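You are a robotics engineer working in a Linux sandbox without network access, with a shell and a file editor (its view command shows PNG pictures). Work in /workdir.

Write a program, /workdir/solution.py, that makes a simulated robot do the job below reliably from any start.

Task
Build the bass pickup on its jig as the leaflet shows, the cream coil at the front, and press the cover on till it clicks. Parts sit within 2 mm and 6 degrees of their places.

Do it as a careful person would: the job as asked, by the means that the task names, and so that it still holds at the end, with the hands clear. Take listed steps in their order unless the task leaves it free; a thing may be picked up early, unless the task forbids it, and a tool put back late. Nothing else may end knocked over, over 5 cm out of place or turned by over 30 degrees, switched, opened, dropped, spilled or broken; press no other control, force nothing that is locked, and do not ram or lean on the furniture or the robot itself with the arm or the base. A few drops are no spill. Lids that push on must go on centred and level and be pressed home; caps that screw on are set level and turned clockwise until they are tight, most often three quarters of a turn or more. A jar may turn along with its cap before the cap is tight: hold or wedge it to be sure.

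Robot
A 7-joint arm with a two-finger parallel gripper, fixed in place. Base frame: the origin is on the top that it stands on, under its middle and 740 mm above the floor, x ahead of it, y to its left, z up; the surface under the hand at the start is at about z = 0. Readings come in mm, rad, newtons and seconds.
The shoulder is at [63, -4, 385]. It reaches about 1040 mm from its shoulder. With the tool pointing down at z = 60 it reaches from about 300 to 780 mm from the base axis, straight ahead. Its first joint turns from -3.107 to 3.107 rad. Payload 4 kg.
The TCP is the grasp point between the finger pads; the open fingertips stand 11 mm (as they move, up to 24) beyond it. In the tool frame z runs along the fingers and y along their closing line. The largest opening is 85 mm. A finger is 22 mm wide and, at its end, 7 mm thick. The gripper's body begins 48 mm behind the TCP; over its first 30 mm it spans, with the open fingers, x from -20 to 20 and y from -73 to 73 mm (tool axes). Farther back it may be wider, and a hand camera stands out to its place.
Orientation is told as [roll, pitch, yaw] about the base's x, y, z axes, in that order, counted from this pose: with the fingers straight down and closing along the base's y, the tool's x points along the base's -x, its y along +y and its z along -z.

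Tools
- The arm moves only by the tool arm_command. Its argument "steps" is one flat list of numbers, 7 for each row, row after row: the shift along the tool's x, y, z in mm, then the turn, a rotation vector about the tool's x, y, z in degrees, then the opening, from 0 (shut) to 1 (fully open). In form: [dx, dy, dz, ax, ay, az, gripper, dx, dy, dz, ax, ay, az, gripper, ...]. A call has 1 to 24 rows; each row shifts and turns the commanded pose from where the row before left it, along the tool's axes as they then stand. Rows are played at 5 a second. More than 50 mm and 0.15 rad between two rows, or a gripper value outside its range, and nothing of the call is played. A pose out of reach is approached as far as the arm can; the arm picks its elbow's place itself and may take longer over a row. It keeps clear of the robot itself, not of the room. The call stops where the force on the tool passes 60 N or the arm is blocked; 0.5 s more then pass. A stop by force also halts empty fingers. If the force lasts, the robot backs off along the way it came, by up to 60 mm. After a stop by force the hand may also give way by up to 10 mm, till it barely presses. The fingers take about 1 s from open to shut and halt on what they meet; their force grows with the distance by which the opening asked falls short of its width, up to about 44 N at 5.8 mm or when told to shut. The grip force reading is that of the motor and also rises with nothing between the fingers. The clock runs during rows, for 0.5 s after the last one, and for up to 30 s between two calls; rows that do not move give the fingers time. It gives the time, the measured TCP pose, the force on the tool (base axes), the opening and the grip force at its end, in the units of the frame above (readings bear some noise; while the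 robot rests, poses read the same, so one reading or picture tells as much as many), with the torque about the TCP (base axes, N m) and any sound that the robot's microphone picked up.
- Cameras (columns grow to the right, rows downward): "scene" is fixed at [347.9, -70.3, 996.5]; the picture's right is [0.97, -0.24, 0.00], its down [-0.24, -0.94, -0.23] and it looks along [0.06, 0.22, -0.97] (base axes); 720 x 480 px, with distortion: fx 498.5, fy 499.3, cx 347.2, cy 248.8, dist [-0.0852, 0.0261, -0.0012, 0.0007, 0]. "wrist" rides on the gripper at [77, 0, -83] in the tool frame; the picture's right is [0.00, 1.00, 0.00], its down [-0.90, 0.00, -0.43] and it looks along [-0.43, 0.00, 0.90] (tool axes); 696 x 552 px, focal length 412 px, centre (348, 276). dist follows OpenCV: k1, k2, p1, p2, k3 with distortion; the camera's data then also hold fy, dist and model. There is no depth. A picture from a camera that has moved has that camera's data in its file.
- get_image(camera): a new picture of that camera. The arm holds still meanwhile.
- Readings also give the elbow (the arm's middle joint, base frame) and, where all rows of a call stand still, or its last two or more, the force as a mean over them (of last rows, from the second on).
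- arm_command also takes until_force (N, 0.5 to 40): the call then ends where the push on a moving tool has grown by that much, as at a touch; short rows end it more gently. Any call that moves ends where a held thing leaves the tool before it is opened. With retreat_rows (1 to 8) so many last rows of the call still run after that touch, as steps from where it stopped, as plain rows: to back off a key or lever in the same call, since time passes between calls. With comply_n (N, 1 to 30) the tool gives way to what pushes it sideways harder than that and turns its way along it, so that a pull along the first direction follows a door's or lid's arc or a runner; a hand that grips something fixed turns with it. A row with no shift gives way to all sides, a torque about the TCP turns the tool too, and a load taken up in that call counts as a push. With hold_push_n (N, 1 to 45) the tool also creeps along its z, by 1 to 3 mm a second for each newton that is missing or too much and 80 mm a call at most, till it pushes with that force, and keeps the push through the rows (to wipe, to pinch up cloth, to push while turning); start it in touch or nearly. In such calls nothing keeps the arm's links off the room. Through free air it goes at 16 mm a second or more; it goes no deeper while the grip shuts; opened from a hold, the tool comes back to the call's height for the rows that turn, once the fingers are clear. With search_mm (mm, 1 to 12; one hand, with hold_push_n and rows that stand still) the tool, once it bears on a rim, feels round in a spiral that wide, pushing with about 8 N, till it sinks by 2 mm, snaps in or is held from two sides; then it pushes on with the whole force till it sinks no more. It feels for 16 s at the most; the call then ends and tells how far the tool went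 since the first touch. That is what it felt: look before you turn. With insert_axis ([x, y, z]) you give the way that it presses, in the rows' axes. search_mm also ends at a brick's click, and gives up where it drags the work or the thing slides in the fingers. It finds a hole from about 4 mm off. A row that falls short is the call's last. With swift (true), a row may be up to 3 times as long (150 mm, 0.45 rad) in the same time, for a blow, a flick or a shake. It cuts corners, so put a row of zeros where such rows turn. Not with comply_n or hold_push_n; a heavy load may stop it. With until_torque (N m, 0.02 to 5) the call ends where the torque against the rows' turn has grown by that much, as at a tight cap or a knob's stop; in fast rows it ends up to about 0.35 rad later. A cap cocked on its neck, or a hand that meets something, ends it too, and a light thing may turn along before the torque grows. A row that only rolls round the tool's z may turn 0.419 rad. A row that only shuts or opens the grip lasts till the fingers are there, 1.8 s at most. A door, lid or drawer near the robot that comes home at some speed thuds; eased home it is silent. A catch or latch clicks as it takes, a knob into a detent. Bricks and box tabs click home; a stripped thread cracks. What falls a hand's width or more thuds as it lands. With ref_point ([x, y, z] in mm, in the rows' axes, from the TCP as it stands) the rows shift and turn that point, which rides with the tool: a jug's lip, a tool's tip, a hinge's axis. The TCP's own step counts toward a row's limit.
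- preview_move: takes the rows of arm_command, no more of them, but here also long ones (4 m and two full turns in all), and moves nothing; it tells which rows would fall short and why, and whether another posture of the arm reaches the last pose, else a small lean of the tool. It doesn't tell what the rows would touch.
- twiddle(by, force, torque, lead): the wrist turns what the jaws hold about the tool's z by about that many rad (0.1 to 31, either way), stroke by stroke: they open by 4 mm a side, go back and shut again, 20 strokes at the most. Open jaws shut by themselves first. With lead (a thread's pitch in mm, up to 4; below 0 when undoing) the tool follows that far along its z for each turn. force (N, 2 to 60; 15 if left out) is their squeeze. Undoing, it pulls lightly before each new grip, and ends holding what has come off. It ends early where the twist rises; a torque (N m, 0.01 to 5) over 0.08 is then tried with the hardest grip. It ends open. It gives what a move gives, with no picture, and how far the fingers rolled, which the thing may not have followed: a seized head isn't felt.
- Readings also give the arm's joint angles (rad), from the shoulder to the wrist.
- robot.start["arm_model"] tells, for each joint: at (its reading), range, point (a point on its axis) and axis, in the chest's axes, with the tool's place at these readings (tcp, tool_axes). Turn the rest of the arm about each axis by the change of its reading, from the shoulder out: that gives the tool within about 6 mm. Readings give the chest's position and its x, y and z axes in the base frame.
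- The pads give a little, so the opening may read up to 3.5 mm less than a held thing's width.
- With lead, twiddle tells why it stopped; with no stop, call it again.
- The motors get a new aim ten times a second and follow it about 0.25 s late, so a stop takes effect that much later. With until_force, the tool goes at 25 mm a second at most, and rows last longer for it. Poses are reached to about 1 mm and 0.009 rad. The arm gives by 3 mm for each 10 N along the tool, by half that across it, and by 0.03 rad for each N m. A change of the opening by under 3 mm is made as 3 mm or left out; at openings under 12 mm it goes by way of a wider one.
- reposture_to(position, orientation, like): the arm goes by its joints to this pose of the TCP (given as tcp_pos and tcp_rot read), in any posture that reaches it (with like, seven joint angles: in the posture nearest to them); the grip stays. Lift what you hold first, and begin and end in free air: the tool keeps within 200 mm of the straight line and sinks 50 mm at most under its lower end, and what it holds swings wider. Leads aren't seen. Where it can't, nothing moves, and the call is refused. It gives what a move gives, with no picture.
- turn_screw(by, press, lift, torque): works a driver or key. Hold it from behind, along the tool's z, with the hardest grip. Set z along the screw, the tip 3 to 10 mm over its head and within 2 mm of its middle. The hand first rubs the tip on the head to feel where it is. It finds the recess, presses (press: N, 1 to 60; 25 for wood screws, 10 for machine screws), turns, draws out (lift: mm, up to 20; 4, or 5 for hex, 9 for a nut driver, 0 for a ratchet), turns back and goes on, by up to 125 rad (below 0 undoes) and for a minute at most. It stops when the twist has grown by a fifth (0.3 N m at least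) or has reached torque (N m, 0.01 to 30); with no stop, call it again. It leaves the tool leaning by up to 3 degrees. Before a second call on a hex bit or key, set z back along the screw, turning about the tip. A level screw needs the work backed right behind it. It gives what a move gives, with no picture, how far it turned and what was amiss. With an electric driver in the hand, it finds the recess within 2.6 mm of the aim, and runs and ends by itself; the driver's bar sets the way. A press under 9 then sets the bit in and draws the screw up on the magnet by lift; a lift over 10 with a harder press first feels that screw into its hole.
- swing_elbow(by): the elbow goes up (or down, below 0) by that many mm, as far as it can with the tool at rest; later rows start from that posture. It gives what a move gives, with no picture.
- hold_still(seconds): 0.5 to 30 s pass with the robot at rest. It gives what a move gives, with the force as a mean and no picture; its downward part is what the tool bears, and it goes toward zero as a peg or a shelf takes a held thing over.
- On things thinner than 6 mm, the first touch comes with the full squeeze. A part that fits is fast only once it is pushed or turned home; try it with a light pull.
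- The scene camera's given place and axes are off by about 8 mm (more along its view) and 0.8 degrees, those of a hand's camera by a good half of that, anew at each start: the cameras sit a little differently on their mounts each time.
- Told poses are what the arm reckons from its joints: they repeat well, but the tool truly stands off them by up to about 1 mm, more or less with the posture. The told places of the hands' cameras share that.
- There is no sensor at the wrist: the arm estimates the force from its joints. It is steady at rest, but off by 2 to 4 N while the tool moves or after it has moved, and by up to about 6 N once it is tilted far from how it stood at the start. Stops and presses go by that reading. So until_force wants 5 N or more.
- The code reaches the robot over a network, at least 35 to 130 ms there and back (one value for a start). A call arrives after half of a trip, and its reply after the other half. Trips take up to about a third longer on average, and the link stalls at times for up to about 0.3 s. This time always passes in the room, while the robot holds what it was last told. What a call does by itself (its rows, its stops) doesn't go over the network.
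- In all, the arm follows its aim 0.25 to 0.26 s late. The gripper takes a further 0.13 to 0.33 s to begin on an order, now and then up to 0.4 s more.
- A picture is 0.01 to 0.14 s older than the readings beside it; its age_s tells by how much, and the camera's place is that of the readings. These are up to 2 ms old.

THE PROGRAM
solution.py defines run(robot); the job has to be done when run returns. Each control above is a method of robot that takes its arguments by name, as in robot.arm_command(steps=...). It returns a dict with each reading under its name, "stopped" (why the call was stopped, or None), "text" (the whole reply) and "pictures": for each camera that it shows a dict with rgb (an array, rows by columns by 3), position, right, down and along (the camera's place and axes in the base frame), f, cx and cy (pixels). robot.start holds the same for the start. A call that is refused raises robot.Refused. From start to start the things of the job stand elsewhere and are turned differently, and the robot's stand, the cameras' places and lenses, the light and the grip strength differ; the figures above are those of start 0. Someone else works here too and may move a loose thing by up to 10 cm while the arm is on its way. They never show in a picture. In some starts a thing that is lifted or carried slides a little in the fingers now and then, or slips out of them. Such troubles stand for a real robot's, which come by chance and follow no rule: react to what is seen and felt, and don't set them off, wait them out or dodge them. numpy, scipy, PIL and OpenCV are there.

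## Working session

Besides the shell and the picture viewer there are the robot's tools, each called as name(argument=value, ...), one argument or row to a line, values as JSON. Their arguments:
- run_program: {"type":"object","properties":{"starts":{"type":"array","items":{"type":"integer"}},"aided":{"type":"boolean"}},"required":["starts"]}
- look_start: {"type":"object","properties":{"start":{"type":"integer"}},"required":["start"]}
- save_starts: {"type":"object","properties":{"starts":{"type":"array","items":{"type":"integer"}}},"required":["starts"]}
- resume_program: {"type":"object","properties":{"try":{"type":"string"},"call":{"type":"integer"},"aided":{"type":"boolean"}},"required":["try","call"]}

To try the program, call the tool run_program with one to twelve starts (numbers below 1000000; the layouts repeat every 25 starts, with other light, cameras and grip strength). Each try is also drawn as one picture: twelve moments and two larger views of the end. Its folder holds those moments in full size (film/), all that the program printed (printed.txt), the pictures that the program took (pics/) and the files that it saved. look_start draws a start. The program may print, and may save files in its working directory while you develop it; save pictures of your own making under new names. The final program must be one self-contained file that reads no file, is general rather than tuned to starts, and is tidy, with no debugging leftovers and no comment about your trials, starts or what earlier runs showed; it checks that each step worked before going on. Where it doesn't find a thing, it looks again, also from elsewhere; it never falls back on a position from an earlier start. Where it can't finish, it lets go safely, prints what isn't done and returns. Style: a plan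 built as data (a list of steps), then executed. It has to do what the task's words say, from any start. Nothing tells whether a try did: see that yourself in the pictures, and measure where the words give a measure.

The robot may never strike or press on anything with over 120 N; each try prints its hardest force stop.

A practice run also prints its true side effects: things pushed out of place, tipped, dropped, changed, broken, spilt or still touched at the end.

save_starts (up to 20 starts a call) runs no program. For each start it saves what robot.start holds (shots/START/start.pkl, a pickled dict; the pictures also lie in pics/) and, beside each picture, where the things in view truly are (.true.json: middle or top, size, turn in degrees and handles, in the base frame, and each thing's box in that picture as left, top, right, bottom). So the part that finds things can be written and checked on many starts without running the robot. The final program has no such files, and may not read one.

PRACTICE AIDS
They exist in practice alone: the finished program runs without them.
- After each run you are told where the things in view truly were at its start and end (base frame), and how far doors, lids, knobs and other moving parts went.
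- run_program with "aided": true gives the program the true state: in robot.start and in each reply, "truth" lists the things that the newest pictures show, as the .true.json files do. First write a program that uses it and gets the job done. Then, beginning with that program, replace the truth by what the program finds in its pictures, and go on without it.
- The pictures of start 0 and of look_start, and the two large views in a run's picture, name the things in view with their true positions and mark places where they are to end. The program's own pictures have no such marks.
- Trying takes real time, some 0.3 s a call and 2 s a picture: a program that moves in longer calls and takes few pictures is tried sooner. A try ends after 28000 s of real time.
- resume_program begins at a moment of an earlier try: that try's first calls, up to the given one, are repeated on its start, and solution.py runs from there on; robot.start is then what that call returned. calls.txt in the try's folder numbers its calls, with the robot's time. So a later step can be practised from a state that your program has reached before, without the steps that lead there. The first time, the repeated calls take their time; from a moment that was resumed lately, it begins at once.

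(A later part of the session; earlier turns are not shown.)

```bash
cd /workdir && cat dev/job.py
```

```text
# ---------------------------------------------------------------- the job

Step = namedtuple("Step", "text part base seat entry let_go way")
Step.__doc__ = """One part to fit: its seat in the frame of the part it goes on, the height over the seat at which it
first meets that part, the height at which the fingers must let go, and the way it goes in."""

PLAN = [
    Step("base plate onto the jig's pins", "base plate", "jig", flat(0, 0, JIG_TOP), 9.5, 0, "lower"),
    Step("ceramic bar into the middle channel", "bar", "base plate", flat(0, 0, 3), 3, 0, "tuck_in"),
    Step("spacer into the front channel", "spacer", "base plate", flat(0, -20.9, 3), 3, 0, "tuck_in"),
    Step("spacer into the back channel", "spacer", "base plate", flat(0, 20.9, 3), 3, 0, "tuck_in"),
    Step("cream coil onto the front posts", "cream coil", "base plate", flat(0, -ROW, 13), 6, 0, "lower"),
    Step("black coil onto the back posts", "black coil", "base plate", flat(0, ROW, 13), 6, 3.4, "lower"),
    *(Step(f"pole piece into hole {k + 1} of the {coil}", "pole piece", coil, flat(x, 0, -10), 21, 10.5, "lower")
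      for coil in ("cream coil", "black coil") for k, x in enumerate(HOLES)),
    Step("cover on till it clicks", "cover", "base plate", flat(0, 0, 3), 21, 0, "snap_on"),
]

TRIES = 9
CARRY = 58.0
REGISTERED = np.array([0.8, 0.8, 0.5, 0.001, 0.001, 0.002])
SETTLED = np.array([0.35, 0.35, 0.15, 0.001, 0.001, 0.005])
ON_SEAT = np.array([0.5, 0.35, 3.0, 0.006, 0.04, 0.006])
NUDGES = [(0, 0), (0.7, 0), (-0.7, 0), (0, 0.6), (0, -0.6), (1.4, 0), (-1.4, 0), (2.2, 0), (-2.2, 0)]

# A strip goes into its channel by one corner: that corner's offset toward the end wall, toward the side wall and
# upward, and how much of the sideways and of the lengthwise tilt is left.
TUCK = [(-2.0, -1.6, 5.5, 1, 1), (-2.0, -1.6, -0.3, 1, 1), (3.5, -1.6, -0.3, 1, 1), (3.5, -1.6, -0.8, 1, 0),
        (1.0, 3.5, -1.5, 1, 0), (0.5, 3.0, -2.0, 0, 0), (0, 0, -3.5, 0, 0)]


def facing(pose, frame):
    """Of a pose and its half turn, the one that points the way of the frame."""
    return pose if pose.rot[:, 0] @ frame.rot[:, 0] > 0 else pose @ flat(0, 0, 0, math.pi)


class Builder:
    def __init__(self, robot):
        self.robot = robot
        self.arm = Arm(robot)
        self.bench = Bench()
        self.held = None
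        self.grasp = None
        self.doubted_spots, self.empty_spots = [], []
        self.surveys = 0

    # ---- getting about

    def travel(self, goal, first=(), then=()):
        arm = self.arm
        hanging = tip_reach(min(first, default=arm.width)) if self.held is None else 42.0
        height = OVER_ALL if self.bench.leaflet is None else CARRY + hanging
        rows = self.bench.route(arm.aim, goal, arm.joints[6], max(arm.opening, arm.width), height)
        if rows is None:
            raise Setback("no free way for the arm")
        arm.glide([*first, *rows, *then])
        arm.raise_elbow()

    def view_of(self, target, distance, twist=-180, lean=0):
        """A list with a picture of the target, or an empty one if the camera cannot get there."""
        tool = self.bench.viewpoint(target, distance, rad(twist), rad(lean))
        try:
            if tool is not None:
                self.travel(tool)
                return [self.arm.look()]
        except Setback as setback:
            trace('view_of', setback)  #dbg
            pass
        return []

    # ---- looking round

    def find_jig(self):
        """Finds the jig from high up: where the scene camera suggests it, and failing that all round the arm."""
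        scene = View(self.robot.get_image(camera="scene")["pictures"]["scene"])
        guesses = [pose.pos for _, pose in Chart([scene], flat(200, 0), 700, 850, 2.5).search(JIG, keep=2, apart=60)]
        guesses += [from_polar(rad(bearing), 500, 0, 0, 0, 0).pos for bearing in range(-120, 121, 30)]
        for guess in guesses:
            views = self.view_of(guess, 410)
            for score, jig in Chart(views, flat(*guess[:2]), 260, 260, 1.5).search(JIG, yaws=60):
                if score > 0.6:
                    return jig, views
        raise Setback("the jig is not in sight")

    def learn_bench(self):
        """Finds the jig, its front and the leaflet, calibrates the wrist camera on the jig, and lists the parts."""
        bench = self.bench
        jig, views = self.find_jig()
        jig = fit(JIG, jig, views)[0]
        if print_on(views[0], jig, 1) > print_on(views[0], jig, -1):
            jig = jig @ flat(0, 0, 0, math.pi)
        views += self.view_of(jig((0, 150, 0)), 410)
        ground = jig(np.mgrid[-250:300:10, -150:170:10, 0:1].reshape(3, -1).T)
        bench.hue = np.median(tint_of(sample(views[0].image, views[0].project(ground[views[0].shows(ground)])[None]))[0], 0)[:2]
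        feet = Chart(views, flat(*jig((30, 215, 0))[:2], 0, jig.yaw), 200, 70, 1.5).search(LEAFLET_FOOT, yaws=120)
        if not feet:
            raise Setback("the leaflet is not in sight")
        bench.jig, bench.leaflet = jig, facing(feet[0][1], jig)
        for twist, lean in ((-270, 0), (-225, 22), (-180, 0), (-135, -15), (-90, 0)):
            views += self.view_of(jig((0, 0, 20)), 190, twist, lean)
        wide = self.survey_views()
        jig, self.arm.mount, score = calibrate(jig, [view for view in views + wide if view.shows(jig.pos[None])[0]])
        trace('jig', pp(jig), score, 'mount', pp(self.arm.mount), 'leaflet', pp(jig.inv() @ bench.leaflet), print_on(views[0], jig, 1), print_on(views[0], jig, -1))  #dbg
        if score < 0.5:
            raise Setback("the pictures of the jig do not agree")
        for view in wide:
            view.camera = view.told @ self.arm.mount
        bench.jig = flat(*jig.pos, jig.yaw)
        bench.built = [Thing(Kind("jig", JIG, WOOD), jig)]
        self.take_stock(wide)

    def survey_views(self, shift=0.0):
        rows = (-165, -15, 135)
        return [view for k, u in enumerate((-220, -70, 80, 230)) for v in rows[::1 if k % 2 else -1]
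                for view in self.view_of(self.bench.jig((u + shift, v + shift / 2, 0)), 290)]

    def take_stock(self, views, centre=None, radius=np.inf):
        """Lists the loose things anew: all of them, or those within a radius of a centre."""
        bench = self.bench
        frame = flat(*(bench.jig((0, -30, 0)) if centre is None else centre)[:2], 0, bench.jig.yaw)

        def wanted(pos):
            return np.linalg.norm((pos - frame.pos)[:2]) < radius and bench.on_station(pos * (1, 1, 0), 3)[0] \
                and bench.jig.inv()(pos)[0] > STATION_LEFT - 40 and not is_among(pos, self.empty_spots)

        bench.loose = [thing for thing in bench.loose if not wanted(thing.pose.pos)]
        chart = Chart(views, frame, min(400, radius + 60), min(270, radius + 60), 1.5)
        bench.loose += find_things(chart, bench.hue, bench.things, wanted)
        for t in bench.loose: trace('   stock', t.kind.name, '%.2f' % t.score, pp(t.pose))  #dbg

    def look_round(self, centre):
        views = [view for s, t in ((1, 1), (1, -1), (-1, -1), (-1, 1)) for view in self.view_of(centre + (60 * s, 60 * t, 0), 260)]
        self.take_stock(views, centre, 150)

    def nearest(self, part):
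        """The loose part of this name that lies nearest to the jig, looked for anew if none is known."""
        bench = self.bench
        for again in (False, True):
            if again:
                self.surveys += 1
                self.take_stock(self.survey_views(45.0 * (self.surveys % 3 - 1) or 20.0))
            parts = [thing for thing in bench.loose if thing.kind.part == part]
            if parts:
                return min(parts, key=lambda thing: (len(thing.failed_grasps), np.linalg.norm(thing.pose.pos - bench.jig.pos)))
        raise Setback(f"no {part} is in sight")

    # ---- handling

    def fetch(self, part):
        """Ends with a part of this name in the fingers, held so that it can be fitted."""
        for _ in range(4):
            if self.held is None:
                self.pick(self.nearest(part))
            elif self.held.kind.part != part or not self.grasp.direct:
                put = self.set_aside()
                self.pick(put if put.kind.part == part else self.nearest(part))
            if self.grasp.direct:
                return
        raise Setback(f"no firm hold on the {part}")

    def pick(self, thing, depth=0):
        """Takes a loose thing up, first setting aside the parts that are in the way."""
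        looked = False
        for _ in range(6):
            grasp, blockers = choose_grasp(self.bench, thing)
            blockers = burdens(self.bench, thing) or blockers
            if blockers and depth < 2:
                trace('blocked by', blockers[0].kind.name)  #dbg
                self.pick(blockers[0], depth + 1)
                self.set_aside()
                looked = False
            elif grasp is None:
                thing.failed_grasps.clear()
                raise Setback(f"no way to grasp the {thing.kind.name}", thing.pose.pos)
            elif looked:
                return self.take(thing, grasp)
            else:
                self.travel(backed_off(grasp.tool, 55))
                self.confirm(thing)
                looked = True
        raise Setback(f"the way to the {thing.kind.name} does not come free")

    def confirm(self, thing):
        """Checks from close by that the thing is still there; one that a second round of pictures shows is believed."""
        seen = find_again(thing, self.arm.look(), self.bench.hue, self.bench.besides(thing))
        if seen is not None:
            thing.pose = facing(seen.pose, thing.pose)
        elif not is_among(thing.pose.pos, self.doubted_spots):
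            self.doubted_spots.append(thing.pose.pos)
            raise Setback(f"the {thing.kind.name} is not where it was", thing.pose.pos)

    def take(self, thing, grasp):
        arm = self.arm
        trace('take', thing.kind.name, 'tool', pp(grasp.tool @ Pose(rot=DOWN)), 'held', pp(grasp.held), grasp.width, grasp.opening, grasp.direct)  #dbg
        self.travel(backed_off(grasp.tool, 55), [grasp.opening], [backed_off(grasp.tool, 30)])
        arm.feel(line(arm.aim, Pose(grasp.tool.pos, arm.aim.rot), 4.0), 9)
        if np.linalg.norm(arm.pose.pos - grasp.tool.pos) < 2.5:
            arm.move([0.0, 0.0])
            trace('  shut', pp(arm.pose.inv() @ grasp.tool), arm.width, arm.reply['grasp_force'])  #dbg
            if max(0.5, grasp.width - 3.5) < arm.width < grasp.width + 2:
                self.bench.loose.remove(thing)
                slip = (arm.pose.inv() @ grasp.tool).pos * (1, 0, 1)
                self.held, self.grasp = Thing(grasp.kind, grasp.held.shifted(slip)), grasp
                return arm.move(through([arm.aim, *lifted(arm.aim)], 10.0))
            if is_among(thing.pose.pos, self.doubted_spots) and arm.width < 0.5:
                self.empty_spots.append(thing.pose.pos)
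        trace('  miss', pp(arm.pose.inv() @ grasp.tool), arm.width)  #dbg
        thing.failed_grasps.append(grasp.tool)
        arm.move([grasp.opening, *line(arm.aim, backed_off(arm.aim, 55), 15.0)])
        raise Setback(f"the fingers missed the {thing.kind.name}", thing.pose.pos if len(thing.failed_grasps) % 2 == 0 else None)

    def measure_held(self):
        """Corrects where the held thing sits in the fingers, and gives the picture."""
        view = self.arm.look()
        pose, score = find_in_hand(self.held, view, self.arm.width)
        trace('  held', pp(self.held.pose.inv() @ pose), '%.2f' % score)  #dbg
        if self.arm.width < self.grasp.width - 3.5:
            raise Setback(f"the {self.held.kind.name} has left the fingers")
        if score > 0.3:
            self.held.pose = pose
        return view

    def let_go(self, spare):
        arm = self.arm
        thing = Thing(self.held.kind, arm.pose @ self.held.pose)
        self.held = None
        rest = arm.relaxed()
        arm.move([rest, rest, max(12.5, self.grasp.width + spare), *line(rest, rest.raised(12), 4.0),
                  *line(rest.raised(12), backed_off(rest.raised(12), 40), 20.0), FULL_OPENING])
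        return thing

    def set_aside(self):
        """Puts the held thing down, level, on a free part of the table."""
        arm, held = self.arm, self.held
        self.measure_held()
        place = free_place(self.bench, held.kind, held.pose, self.grasp.width, arm.pose.pos * (1, 1, 0))
        if place is None:
            raise Setback("no free place on the table")
        trace('aside', pp(place))  #dbg
        tool = place @ held.pose.inv()
        self.travel(tool.raised(12))
        arm.feel(line(arm.aim, arm.aim.raised(-15), 1.5), 5)
        trace('  down', arm.pose.pos - tool.pos, arm.force)  #dbg
        thing = self.let_go(10)
        thing.pose = flat(*thing.pose.pos[:2], place.pos[2], thing.pose.yaw)
        self.bench.loose.append(thing)
        return thing

    def recover(self, place):
        """Gets the hand free after a setback, and looks round where something is amiss or has slipped out."""
        arm = self.arm
        if self.held is not None:
            arm.play([0.0, 0.0])
            if arm.width < max(0.5, self.grasp.width - 3.5):
                trace('LOST', self.held.kind.name, arm.pose.pos)  #dbg
                self.held, place = None, arm.pose.pos
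        start = arm.relaxed()
        clear = start.raised(max(0.0, 110.0 - start.pos[2]))
        arm.move([*line(arm.aim, start), *line(start, clear, 15.0), FULL_OPENING if self.held is None else 0.0])
        if place is not None and self.held is None:
            self.look_round(place * (1, 1, 0))

    # ---- fitting

    def base_of(self, step):
        return next(thing for thing in self.bench.built if thing.kind.name == step.base)

    def seat_of(self, step, view=None, in_view=()):
        """Where the part of this step belongs: as reckoned, or as one picture shows it."""
        bench, base = self.bench, self.base_of(step)
        if view is None:
            return base.pose @ step.seat
        jig = bench.built[0]
        seen = fit(JIG, jig.pose, [view], REGISTERED, [*bench.besides(jig), *in_view])[0]
        pose, score = fit(base.shape, seen @ jig.pose.inv() @ base.pose, [view], SETTLED,
                          [*bench.besides(base), *in_view], (4, 2.5, 1.5))
        trace('  base', (seen.pos - jig.pose.pos), pp(base.pose.inv() @ pose), '%.2f' % score)  #dbg
        return pose @ step.seat

    def tool_for(self, seat):
        """The tool pose that puts the held part on its seat, the best way round."""
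        ways = 12 if self.held.shape is POLE else 2
        tools = [seat @ flat(0, 0, 0, 2 * math.pi * k / ways) @ self.held.pose.inv() for k in range(ways)]
        return min(tools, key=lambda tool: (not self.bench.allows(tool, self.grasp.width), abs(polar(tool)[5] + math.pi)))

    def aim_at(self, step):
        """Hovers over the seat and measures, in one picture, the held part and its seat; gives the seat and the tool."""
        hover = self.tool_for(self.seat_of(step)).raised(step.entry + 8)
        self.travel(hover)
        view = self.measure_held()
        seat = self.seat_of(step, view, [Thing(self.held.kind, view.tool @ self.held.pose)])
        checkpoint(self, step)  #dbg
        return seat, self.tool_for(seat)

    def lower(self, step, seat, tool, floor=None):
        """Lowers the held part with a light force; where it meets an edge, lifts it and tries a little to the side."""
        arm = self.arm
        floor = step.let_go if floor is None else floor
        height = step.entry + 3.0
        for nudge in NUDGES:
            shifted = tool.shifted(flat(0, 0, 0, tool.yaw)((*nudge, 0)))
            arm.glide(line(arm.aim, shifted.raised(height)))
            bottom = arm.aim.raised((floor or -2.5) - height)
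            entered = arm.aim.raised(max(-6.0, bottom.pos[2] - arm.aim.pos[2] + 1.5))
            arm.feel(line(arm.aim, entered, 1.5) + line(entered, bottom, 3.0), 7)
            height = arm.pose.pos[2] - tool.pos[2]
            trace('  peck', nudge, arm.pose.pos - tool.pos, arm.force)  #dbg
            if arm.width < self.grasp.width - 3.5:
                break
            if height < floor + 1.6:
                return
            height += 2.5
        raise Setback(f"the {step.part} does not go in")

    def tuck_in(self, step, seat, tool):
        """Dips one corner of the held strip into its channel, slides it to the walls and levels it there."""
        half = self.held.shape.boxes[0, 1]
        end = math.copysign(1, seat.inv()(tool.pos)[0])
        side = math.copysign(1, step.seat.pos[1])
        corner = Pose((end * half[0], side * half[1], 0))
        roll = math.atan(1.6 / (2 * half[1] - 0.5)) if half[1] > 3 else rad(16)
        poses = [seat @ corner @ Pose((end * x, side * y, z), turn([-side * roll * rolled, end * rad(2.5) * pitched, 0]))
                 @ corner.inv() @ seat.inv() @ tool for x, y, z, rolled, pitched in TUCK]
        self.arm.glide(line(self.arm.aim, poses[0].raised(3)) + poses[:1])
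        self.arm.move(through(poses, 2.0) + poses[-1:])
        trace('  tucked', self.arm.pose.pos - tool.pos, self.arm.force)  #dbg
        if self.arm.pose.pos[2] - tool.pos[2] > 2.2:
            raise Setback(f"the {step.part} does not go in")

    def snap_on(self, step, seat, tool):
        arm = self.arm
        self.lower(step, seat, tool, 1.5)
        for k in range(7):
            arm.move([arm.aim.raised(-2)] * 2)
            trace('  push', arm.pose.pos - tool.pos, arm.force)  #dbg

    def look_at_work(self, across):
        """A slanting picture of the work from beside the jig or from its end."""
        tools = [self.bench.jig @ flat(0, 0, 95, rad(yaw + 90 * across)) @ Pose(rot=DOWN) @ Pose((40, 0, 0)) for yaw in (0, 180)]
        self.travel(min(tools, key=lambda tool: abs(polar(tool)[5] + math.pi)))
        return self.arm.look()

    def is_seated(self, step, kind, view):
        seat = self.seat_of(step, view, [Thing(kind, self.seat_of(step))])
        guesses = [seat @ Pose((0, 0, rise), turn([0, pitch * rise / 40, 0]))
                   for rise, pitch in ((0, 0), (1.5, 0), (3, 0), (6, 0), (1.5, 1), (1.5, -1), (3, 1), (3, -1))]
        pose, score = best_fit(kind.shape, guesses, [view], ON_SEAT, self.bench.things, (4, 2.5, 1.5), doubt=0.01)
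        foot = corners_of(kind.shape.boxes[:1])[0, ::2]
        off = np.abs(seat.inv()(pose(foot)) - foot).max(0)
        trace('  seated', pp(seat.inv() @ pose), '%.2f' % score, off)  #dbg
        return score > 0.35 and (off < (1.8, 1.5, 1.4)).all()

    def do_step(self, step):
        self.fetch(step.part)
        getattr(self, step.way)(step, *self.aim_at(step))
        thing = self.let_go(4.5)
        view = self.arm.look() if thing.shape is POLE else self.look_at_work(True)
        if not self.is_seated(step, thing.kind, view):
            views = [view, self.look_at_work(False)]
            thing.pose, thing.score = best_fit(thing.shape, along(thing.pose) + along(self.seat_of(step)), views, ANYHOW, self.bench.things)
            trace('  astray', pp(self.seat_of(step).inv() @ thing.pose), '%.2f' % thing.score)  #dbg
            if thing.score < 0.45:
                raise Setback(f"the {step.part} is not on its seat", self.bench.jig.pos)
            self.bench.loose.append(thing)
            raise Setback(f"the {step.part} does not sit right")
        self.bench.built.append(Thing(thing.kind, self.seat_of(step)))

    def persist(self, action, *args):
        """Tries an action till it works; tells whether it did."""
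        for _ in range(TRIES):
            try:
                action(*args)
                return True
            except (Setback, self.robot.Refused) as setback:
                trace('SETBACK', setback)  #dbg
                try:
                    self.recover(getattr(setback, "place", None))
                except (Setback, self.robot.Refused) as again:
                    trace('SETBACK in recovery', again)  #dbg
                    pass
        return False

    def withdraw(self):
        """Leaves nothing in the fingers and lifts the hand clear."""
        if self.held is not None:
            self.set_aside()
        self.arm.move(line(self.arm.aim, self.arm.aim.raised(max(0.0, 200.0 - self.arm.aim.pos[2]))))


def is_among(pos, spots):
    return any(np.linalg.norm(pos - spot) < 4 for spot in spots)


def print_on(view, jig, side):
    """How much print shows on the strip of the jig's board on one side of its block."""
    points = jig(np.mgrid[30:42:1.0, -48:48:0.7, 11.4:12].reshape(3, 12, -1).T[..., [1, 0, 2]] * (1, side, 1))
    return np.abs(np.diff(tint_of(sample(view.image, view.project(points)))[..., 2], axis=0)).mean()


def run(robot):
    robot = Spy(robot)  #dbg
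    builder = Builder(robot)
    steps = list(PLAN)
    if builder.persist(builder.learn_bench):
        while steps and builder.persist(builder.do_step, steps[0]):
            trace('DONE', steps[0].text, builder.arm.reply['time'], 'call', robot.n)  #dbg
            steps.pop(0)
    builder.persist(builder.withdraw)
    print("Not done: " + "; ".join(step.text for step in steps) if steps else "The pickup is built.")
run_ = run  #dbg
def run(robot):  #dbg
    try: run_(robot)  #dbg
    except Exception:  #dbg
        import traceback; trace(traceback.format_exc()); print('CRASH')  #dbg
    pickle.dump(LOG, open('log.pkl', 'wb'))  #dbg
```

```bash
cd /workdir && cat dev/core.py dev/arm.py dev/bench.py dev/grasp.py
```

```text
import copy
import functools
import itertools
import math
from collections import namedtuple

import cv2
import numpy as np
from scipy import fft, ndimage
from scipy.spatial.transform import Rotation

rad = math.radians
UP = np.array([0.0, 0.0, 1.0])
DOWN = np.diag([-1.0, 1.0, -1.0])
SIDES = (1, -1)
QUARTERS = [(s, t) for s in SIDES for t in SIDES]


def turn(vector):
    return Rotation.from_rotvec(vector).as_matrix()


def turn_z(angle):
    return turn([0.0, 0.0, angle])


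def rotvec(matrix):
    return Rotation.from_matrix(matrix).as_rotvec()


def unit(vector):
    return vector / np.maximum(np.linalg.norm(vector, axis=-1, keepdims=True), 1e-9)


def wrap(angle, period=2 * math.pi):
    return (angle + period / 2) % period - period / 2


class Pose:
    """A rigid frame: `a @ b` chains frames, `a(points)` maps points out of the frame."""

    def __init__(self, pos=(0, 0, 0), rot=None):
        self.pos = np.array(pos, float)
        self.rot = np.eye(3) if rot is None else np.array(rot, float)

    def __matmul__(self, other):
        return Pose(self(other.pos), self.rot @ other.rot)

    def __call__(self, points):
        return np.asarray(points, float) @ self.rot.T + self.pos

    def inv(self):
        return Pose(-self.rot.T @ self.pos, self.rot.T)

    def shifted(self, shift):
        return Pose(self.pos + shift, self.rot)

    def raised(self, height):
        return self.shifted(UP * height)

    def nudged(self, step):
        return Pose(self.pos + step[:3], turn(step[3:]) @ self.rot)

    @property
    def yaw(self):
        return math.atan2(self.rot[1, 0], self.rot[0, 0])

    @property
    def tilt(self):
        return math.acos(min(1.0, abs(self.rot[2, 2])))


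def flat(x, y, z=0.0, yaw=0.0):
    return Pose((x, y, z), turn_z(yaw))

import pickle, time  #dbg
LOG = []  #dbg
def trace(*a):  #dbg
    with open('trace.txt', 'a') as f: print(*a, file=f)  #dbg
def pp(p): return '(%.2f %.2f %.2f | %.2f %.2f %.2f)' % (*p.pos, *np.degrees(Rotation.from_matrix(p.rot).as_euler('xyz')))  #dbg
np.set_printoptions(precision=2, suppress=True, linewidth=200)  #dbg
class Spy:  #dbg
    def __init__(self, robot): self.robot, self.n, self.start, self.Refused = robot, 0, robot.start, robot.Refused  #dbg
    def __getattr__(self, name):  #dbg
        def call(**k):  #dbg
            r = getattr(self.robot, name)(**k); self.n += 1  #dbg
            extra = [l for l in r['text'].split('\n') if l.split(':')[0] not in r or l.startswith('sound')] if name != 'get_image' else []  #dbg
            if extra or (r['stopped'] and 'as much as was asked' not in r['stopped']): trace('   !', self.n, r.get('time'), r['stopped'], [l for l in extra if l != r['stopped']], {a: b for a, b in r.items() if 'search' in a or 'sound' in a})  #dbg
            return r  #dbg
        return call  #dbg
def checkpoint(b, step, tool=None):  #dbg
    P = lambda p: None if p is None else (p.pos, p.rot)  #dbg
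    T = lambda ts: [(t.kind.name, P(t.pose)) for t in ts if t]  #dbg
    g = getattr(b, 'grasp', None)  #dbg
    pickle.dump(dict(jig=P(b.bench.jig), leaflet=P(b.bench.leaflet), hue=b.bench.hue, mount=P(b.arm.mount), aim=P(b.arm.aim), opening=b.arm.opening, loose=T(b.bench.loose), built=T(b.bench.built), held=T([b.held]), grasp=g and (P(g.tool), P(g.held), g.kind.name, *g[3:]), step=PLAN.index(step), tool=P(tool)), open('state_%d.pkl' % b.robot.n, 'wb'))  #dbg
    trace('  ckpt', b.robot.n)  #dbg


# ---------------------------------------------------------------- moving the arm

class Setback(Exception):
    """A move or a check went wrong; the step starts over, after a look round the place if one is given."""

    def __init__(self, reason, place=None):
        super().__init__(reason)
        self.place = place


def rows_along(curve, step=42.0):
    """Cuts a curve of poses, given for 0 to 1, into rows that the arm accepts."""
    count = 1
    while True:
        poses = [curve(k / count) for k in range(count + 1)]
        moves = [a.inv() @ b for a, b in zip(poses, poses[1:])]
        excess = max(max(np.linalg.norm(move.pos) / step, np.linalg.norm(rotvec(move.rot)) / 0.14) for move in moves)
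        if excess <= 1.0001:
            return poses[1:]
        count = math.ceil(count * excess)


def line(start, goal, step=42.0):
    change = np.r_[goal.pos - start.pos, rotvec(goal.rot @ start.rot.T)]
    return rows_along(lambda share: start.nudged(change * share), step)


def through(poses, step):
    return [pose for start, goal in zip(poses, poses[1:]) for pose in line(start, goal, step)]


def sweep(start, goal, last_joint, bow):
    """A path that never winds the wrist past its end: straight for bow 0, round the first joint for bow 1."""
    first, last = polar(start), polar(goal)
    first[5] = last_joint - math.pi + wrap(first[5] - last_joint + math.pi)
    last[0] = first[0] + wrap(last[0] - first[0])

    def curve(share):
        values = first + (last - first) * share
        pos = bow * from_polar(*values).pos + (1 - bow) * (start.pos + (goal.pos - start.pos) * share)
        return from_polar(*polar(Pose(pos, DOWN))[:3], *values[3:])
    return rows_along(curve)


class Arm:
    def __init__(self, robot):
        self.robot = robot
        self.mount = Pose()
        self.opening = FULL_OPENING
        self.read(robot.start)
        self.aim = self.pose

    def read(self, reply):
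        self.reply = reply
        self.pose = Pose(reply["tcp_pos"], Rotation.from_euler("xyz", reply["tcp_rot"]).as_matrix() @ DOWN)
        self.width = reply["gripper_width"]
        self.force = np.array(reply["force"])
        self.joints = np.array(reply["joint angles"])

    def play(self, path, **options):
        """Sends a path as rows, and tells whether the arm got to its end. A number in it sets the opening."""
        for first in range(0, len(path), 24):
            steps = []
            for item in path[first:first + 24]:
                pose, self.opening = (item, self.opening) if isinstance(item, Pose) else (self.aim, min(item, FULL_OPENING))
                move = self.aim.inv() @ pose
                steps += [*move.pos, *np.degrees(rotvec(move.rot)), self.opening / FULL_OPENING]
                self.aim = pose
            self.read(self.robot.arm_command(steps=[float(value) for value in steps], **options))
            if self.reply["stopped"] or np.linalg.norm(self.pose.pos - self.aim.pos) > 25:
                turned = np.abs(np.reshape(steps, (-1, 7))[:, 3:6]).max() > 0.5
                self.aim = Pose(self.pose.pos, self.pose.rot if turned else self.aim.rot)
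                self.opening = self.width if self.opening else 0.0
                return False
        return True

    def move(self, path):
        if not self.play(path):
            raise Setback("the arm was stopped on its way")

    def glide(self, path):
        """Moves through free air, and draws the aim toward where the arm has come to rest."""
        self.move(path + path[-1:])
        self.aim = self.aim.nudged(np.r_[0.7 * (self.pose.pos - self.aim.pos), 0.5 * rotvec(self.pose.rot @ self.aim.rot.T)])

    def feel(self, path, force):
        """Follows a straight path till the tool touches something."""
        start, way = self.aim, unit(path[-1].pos - self.aim.pos)
        if not self.play(path, until_force=force):
            self.aim = start.shifted(way * ((self.pose.pos - start.pos) @ way))

    def relaxed(self):
        """The aim at which the tool stays where it is and presses on nothing."""
        return Pose(self.pose.pos, self.aim.rot)

    def raise_elbow(self):
        """Brings the elbow back up where it has drifted sideways."""
        upright = posture(self.pose)
        sag = 0 if upright is None else SHOULDER_HEIGHT + UPPER_ARM * math.cos(upright[1]) - self.reply["elbow"][2]
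        if sag > 25:
            self.read(self.robot.swing_elbow(by=float(sag)))
            self.aim = self.pose

    def look(self):
        reply = self.robot.get_image(camera="wrist")
        LOG.append(dict(cam='wrist', jpg=None, pic={k: v for k, v in reply['pictures']['wrist'].items()}, reply={k: v for k, v in self.reply.items() if k != 'pictures'}, truth=reply.get('truth'), mount=(self.mount.pos, self.mount.rot)))  #dbg
        trace('  pic', len(LOG) - 1, 't', self.reply['time'])  #dbg
        return View(reply["pictures"]["wrist"], self.width, self.mount)


# ---------------------------------------------------------------- the bench

LEAFLET_TOP, LEAFLET_SLOPE = 270.0, rad(55)
STATION_LEFT, STATION_RIGHT, NEIGHBOUR_LEAFLET = -300.0, 400.0, 172.0
OVER_ALL = 305.0
GAZE = np.array([-math.sin(rad(18)), 0.0, math.cos(rad(18))])


class Bench:
    """What is known of the room: the jig (its y points away from its front), the leaflet behind it, the other things."""

    def __init__(self):
        self.jig = None
        self.leaflet = None
        self.hue = None
        self.loose = []
        self.built = []

    @property
    def things(self):
        return self.built + self.loose

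    def besides(self, thing):
        return [other for other in self.things if other is not thing]

    def on_station(self, points, margin=0.0):
        """Which points lie in the free room of this station: before the sloping leaflets and short of the bench's end."""
        points = np.atleast_2d(points)
        u, v, z = self.jig.inv()(points).T
        slope = np.where(z < LEAFLET_TOP, np.maximum(z, 0) / math.tan(LEAFLET_SLOPE), np.inf) - margin
        return (self.leaflet.inv()(points)[:, 1] < slope) & (u < STATION_RIGHT - margin) \
            & ((u > STATION_LEFT + margin) | (v < NEIGHBOUR_LEAFLET + slope))

    def hits(self, points, margin, ignored=None):
        """The things that come within a margin of the points."""
        low = points[points[:, 2] < 70]
        return [thing for thing in self.besides(ignored)
                if len(low) and np.abs(low - thing.pose.pos).max(1).min() < 110
                and inside(thing.shape.boxes, thing.pose.inv()(low), margin).any()]

    def passes(self, tool, opening, floor):
        """Whether the arm reaches the pose with its hand above a floor and clear of the room."""
        if posture(tool) is None:
            return False
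        hand = tool(hand_skin(round(opening)))
        points = np.vstack([hand, tool(corners_of(finger_boxes(opening)[[0, 4]]).reshape(-1, 3))])
        if self.leaflet is None:
            return points[:, 2].min() > LEAFLET_TOP and not inside(STAND_BOXES, points, 8).any()
        return hand[:, 2].min() > floor and self.on_station(points, 4).all() and not inside(STAND_BOXES, points, 6).any()

    def allows(self, tool, opening, floor=10.0):
        """The same for a pose to work at, where the last joint must also be well short of its end."""
        return abs(polar(tool)[5] + math.pi) < 2.3 and self.passes(tool, opening, floor)

    def viewpoint(self, target, distance, twist=-math.pi, lean=0.0):
        """A tool pose from which the wrist camera sees the target, as near as can be to this twist and outward lean."""
        options = [(abs(more_lean) + 0.25 * abs(more_twist) + 0.1 * farther, more_lean, more_twist, farther)
                   for more_lean in range(-48, 61, 12) for more_twist in range(-120, 121, 30) for farther in (0, 40, 90)]
        for _, more_lean, more_twist, farther in sorted(options):
            rot = from_polar(azimuth(target), 1, 0, 0, -lean - rad(more_lean), twist + rad(more_twist)).rot
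            tool = Pose(target - rot @ (CAMERA.pos + GAZE * (distance + farther)), rot)
            if tool.pos[2] > 85 and np.linalg.norm(tool.pos[:2] - AXIS) > 200 and self.allows(tool, FULL_OPENING, 70):
                return tool
        return None

    def route(self, start, goal, last_joint, opening, height):
        """Rows from one pose to another: up, across with the TCP at a height or over it, and down."""
        for level in (height, height + 50, height + 120, max(height, OVER_ALL)):
            first, last = (pose.raised(max(0.0, level - pose.pos[2])) for pose in (start, goal))
            for bow in (0.0, 0.5, 1.0):
                rows = sweep(first, last, last_joint, bow)
                if all(self.passes(pose, opening, 56) for pose in rows):
                    return line(start, first) + rows + line(last, goal)
        return None


# ---------------------------------------------------------------- choosing a grasp

Grip = namedtuple("Grip", "tip width cost yaw pitches skews final rights",
                  defaults=(0, (0, 8, -8, 16, -16, 24, -24, 32, -32, 40, -40, 48, -48), (0,), True, None))
Grip.__doc__ = """A way to hold a thing, in the thing's frame.

tip: the middle of the fingertips. yaw: the closing line's turn from y. pitches: how far the hand may lean about that
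line. skews: how far it may come turned, to let the closing fingers swing the thing round. final: firm enough to fit
the thing with. rights: the kind and frame that the thing gets when it is stood up. Angles are in degrees.
"""
Grasp = namedtuple("Grasp", "tool held kind width opening direct")
SKEWS = (0, 14, -14, 26, -26, 38, -38)


def across(width, tip, offsets, cost=0.0, **more):
    return [Grip((x, 0, tip), width, cost + 0.12 * abs(x), **more) for x in offsets]


ALONG = (0, 8, -8, 16, -16, 24, -24)
GRIPS = {
    "base plate": across(54.7, -3.0, ALONG) + across(54.7, 0.2, ALONG, 1) + across(50, 3.4, ALONG, 9, final=False)
    + [Grip((39.5 * s, 0, 8), 25.9, 8, skews=SKEWS[:3], final=False) for s in SIDES]
    + [Grip((39.5 * s, ROW * t, 8), 2.6, 10, yaw, final=False) for s, t in QUARTERS for yaw in range(40, 141, 10)],
    "bar": across(10, 4.5, ALONG, skews=SKEWS),
    "spacer": across(4.9, 5.8, ALONG, skews=SKEWS),
    "cream coil": across(22.6, 2.5, ALONG, skews=SKEWS) + across(22.6, 7.0, ALONG, 3),
    "black coil": across(22.6, 7.7, ALONG) + across(22.6, 2.0, ALONG, skews=SKEWS, final=False),
    "pole piece": [Grip((0, 0, tip), 9.5, cost, yaw) for tip, cost in ((13.5, 0), (17, 4)) for yaw in range(0, 180, 10)],
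    "lying pole piece": [Grip((6.0 * s, 0, 0.6), 9.5, 0, pitches=(55 * s, 45 * s, 35 * s), final=False,
                              rights=("pole piece", Pose((-11.5 * s, 0, 4.75), turn([0, s * math.pi / 2, 0]))))
                         for s in SIDES] + across(9.5, 1.0, (0, 6, -6), 20, skews=SKEWS, final=False),
    "cover": across(54.6, 7.0, ALONG, skews=SKEWS[:5]) + across(54.6, 16.0, ALONG, 5)
    + [Grip((44.6 * s, 0, 10), 4.2, 10, 90, skews=SKEWS[:5], final=False) for s in SIDES],
}


def tool_on(grip, pitch, flip):
    """The tool's pose in the thing's frame; when the hand leans, the lower corner of its fingertips keeps the height."""
    rot = turn_z(rad(grip.yaw)) @ turn([0, rad(pitch), 0]) @ turn_z(flip) @ DOWN
    corner = min(7.0, abs(pitch) / 4)
    anchor = (-math.copysign(corner, rot[2, 0]), 0, tip_reach(grip.width))
    return Pose(grip.tip - rot @ anchor + UP * (11 - corner) * math.sin(rad(abs(pitch))), rot)


def backed_off(tool, distance):
    return tool @ Pose((0, 0, -distance))


def lifted(tool):
    """The two poses by which a grasped thing leaves its place: straight up, then back along the fingers."""
    return [tool.raised(28), backed_off(tool.raised(28), 30)]


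def grasp_options(thing):
    """All grasps of a thing that its grips allow, the most promising first, each with the room to keep round it."""
    options = []
    for grip in GRIPS.get(thing.kind.name, ()):
        for pitch, skew, flip in itertools.product(grip.pitches, grip.skews, (0, math.pi)):
            tool = thing.pose @ flat(*grip.tip[:2], 0, rad(skew)) @ flat(-grip.tip[0], -grip.tip[1]) @ tool_on(grip, pitch, flip)
            direct = grip.final and not skew and abs(pitch) <= 16
            cost = grip.cost + 12 * (not direct) + 0.2 * abs(skew) + abs(polar(tool)[5] + math.pi) \
                + (0 if grip.rights else 0.2 * abs(pitch) + 4 * tool.tilt)
            name, frame = grip.rights or (thing.kind.name, flat(0, 0, 0, rad(grip.yaw) * (thing.shape is POLE)))
            held = tool_on(grip, pitch, flip).inv() @ frame
            span = grip.width / math.cos(rad(skew)) + 22 * abs(math.tan(rad(skew)))
            for gap, margin, more_cost in ((6.0, 4.0, 0), (3.5, 2.0, 2), (2.0, 0.7, 7)):
                opening = max(12.5, round(span + 2 * gap))
                if opening <= FULL_OPENING:
                    options.append((cost + more_cost, margin, skew, Grasp(tool, held, KINDS[name], grip.width, opening, direct)))
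    return sorted(options, key=lambda option: option[0])


def choose_grasp(bench, thing):
    """The best free grasp and no blockers; or else None and the parts that stand in the way of a good one."""
    blockers = []
    for _, margin, skew, grasp in grasp_options(thing):
        tool = grasp.tool
        fingers = tool(finger_skin(grasp.width, grasp.opening))
        if fingers[:, 2].min() < bench.jig.pos[2] - 1.0 or any(
                np.linalg.norm(move.pos) < 6 and np.linalg.norm(rotvec(move.rot)) < 0.12
                for move in (tool.inv() @ failed for failed in thing.failed_grasps)):
            continue
        if not all(bench.allows(pose, grasp.opening) for pose in [tool, backed_off(tool, 55)] + lifted(tool)):
            continue
        hit = bench.hits(fingers, margin, thing) + bench.hits(tool(hand_skin(round(grasp.opening))), 8, thing)
        if skew:
            hit += bench.hits((tool @ grasp.held)(skin_of(thing.shape.boxes, 4.0)) + UP, 0.5, thing)
        if not hit:
            return (grasp, []) if grasp.direct or not blockers else (None, blockers)
        if grasp.direct and not blockers and all(other.kind.name in GRIPS and other in bench.loose for other in hit):
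            blockers = hit
    return None, blockers


def burdens(bench, thing):
    """The parts that lie on a thing or stand in it."""
    def rests_on(other):
        points = thing.pose.inv()(other.pose(skin_of(other.shape.boxes, 3.0)))
        above = points[points[:, 2] > thing.shape.boxes[0, 1, 2] + 1] * (1, 1, 0) + (0, 0, 0.5)
        return inside(thing.shape.boxes, above).any()
    return [other for other in bench.loose if other is not thing and other.kind.name in GRIPS and rests_on(other)]


def free_place(bench, kind, held, width, near):
    """A level pose on the table, with room round it and in easy reach, where the held thing can be set down."""
    spots = [bench.jig((u, v, 0)) for u in range(-200, 301, 20) for v in range(-200, 161, 20)]
    outline = skin_of(kind.shape.boxes, 6.0) * (1, 1, 0.1)
    for room in (34, 22, 12):
        for spot in sorted(spots, key=lambda spot: np.linalg.norm(spot - near)):
            if not 400 < np.linalg.norm(spot[:2] - AXIS) < 620:
                continue
            for yaw in (0, 180, 30, -30, 150, -150, 60, -60, 120, -120, 90, -90):
                pose = flat(*spot, azimuth(spot) + rad(yaw))
                tool = pose @ held.inv()
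                if not bench.on_station(pose(outline), 50).all() or bench.hits(pose(outline), room):
                    continue
                if abs(polar(tool)[5] + math.pi) < 1.6 and all(bench.allows(one, width + 12) for one in [tool] + lifted(tool)) \
                        and not bench.hits(tool(np.vstack([finger_skin(width, width + 12), hand_skin(round(width) + 12)])), 6):
                    return pose
    return None
```

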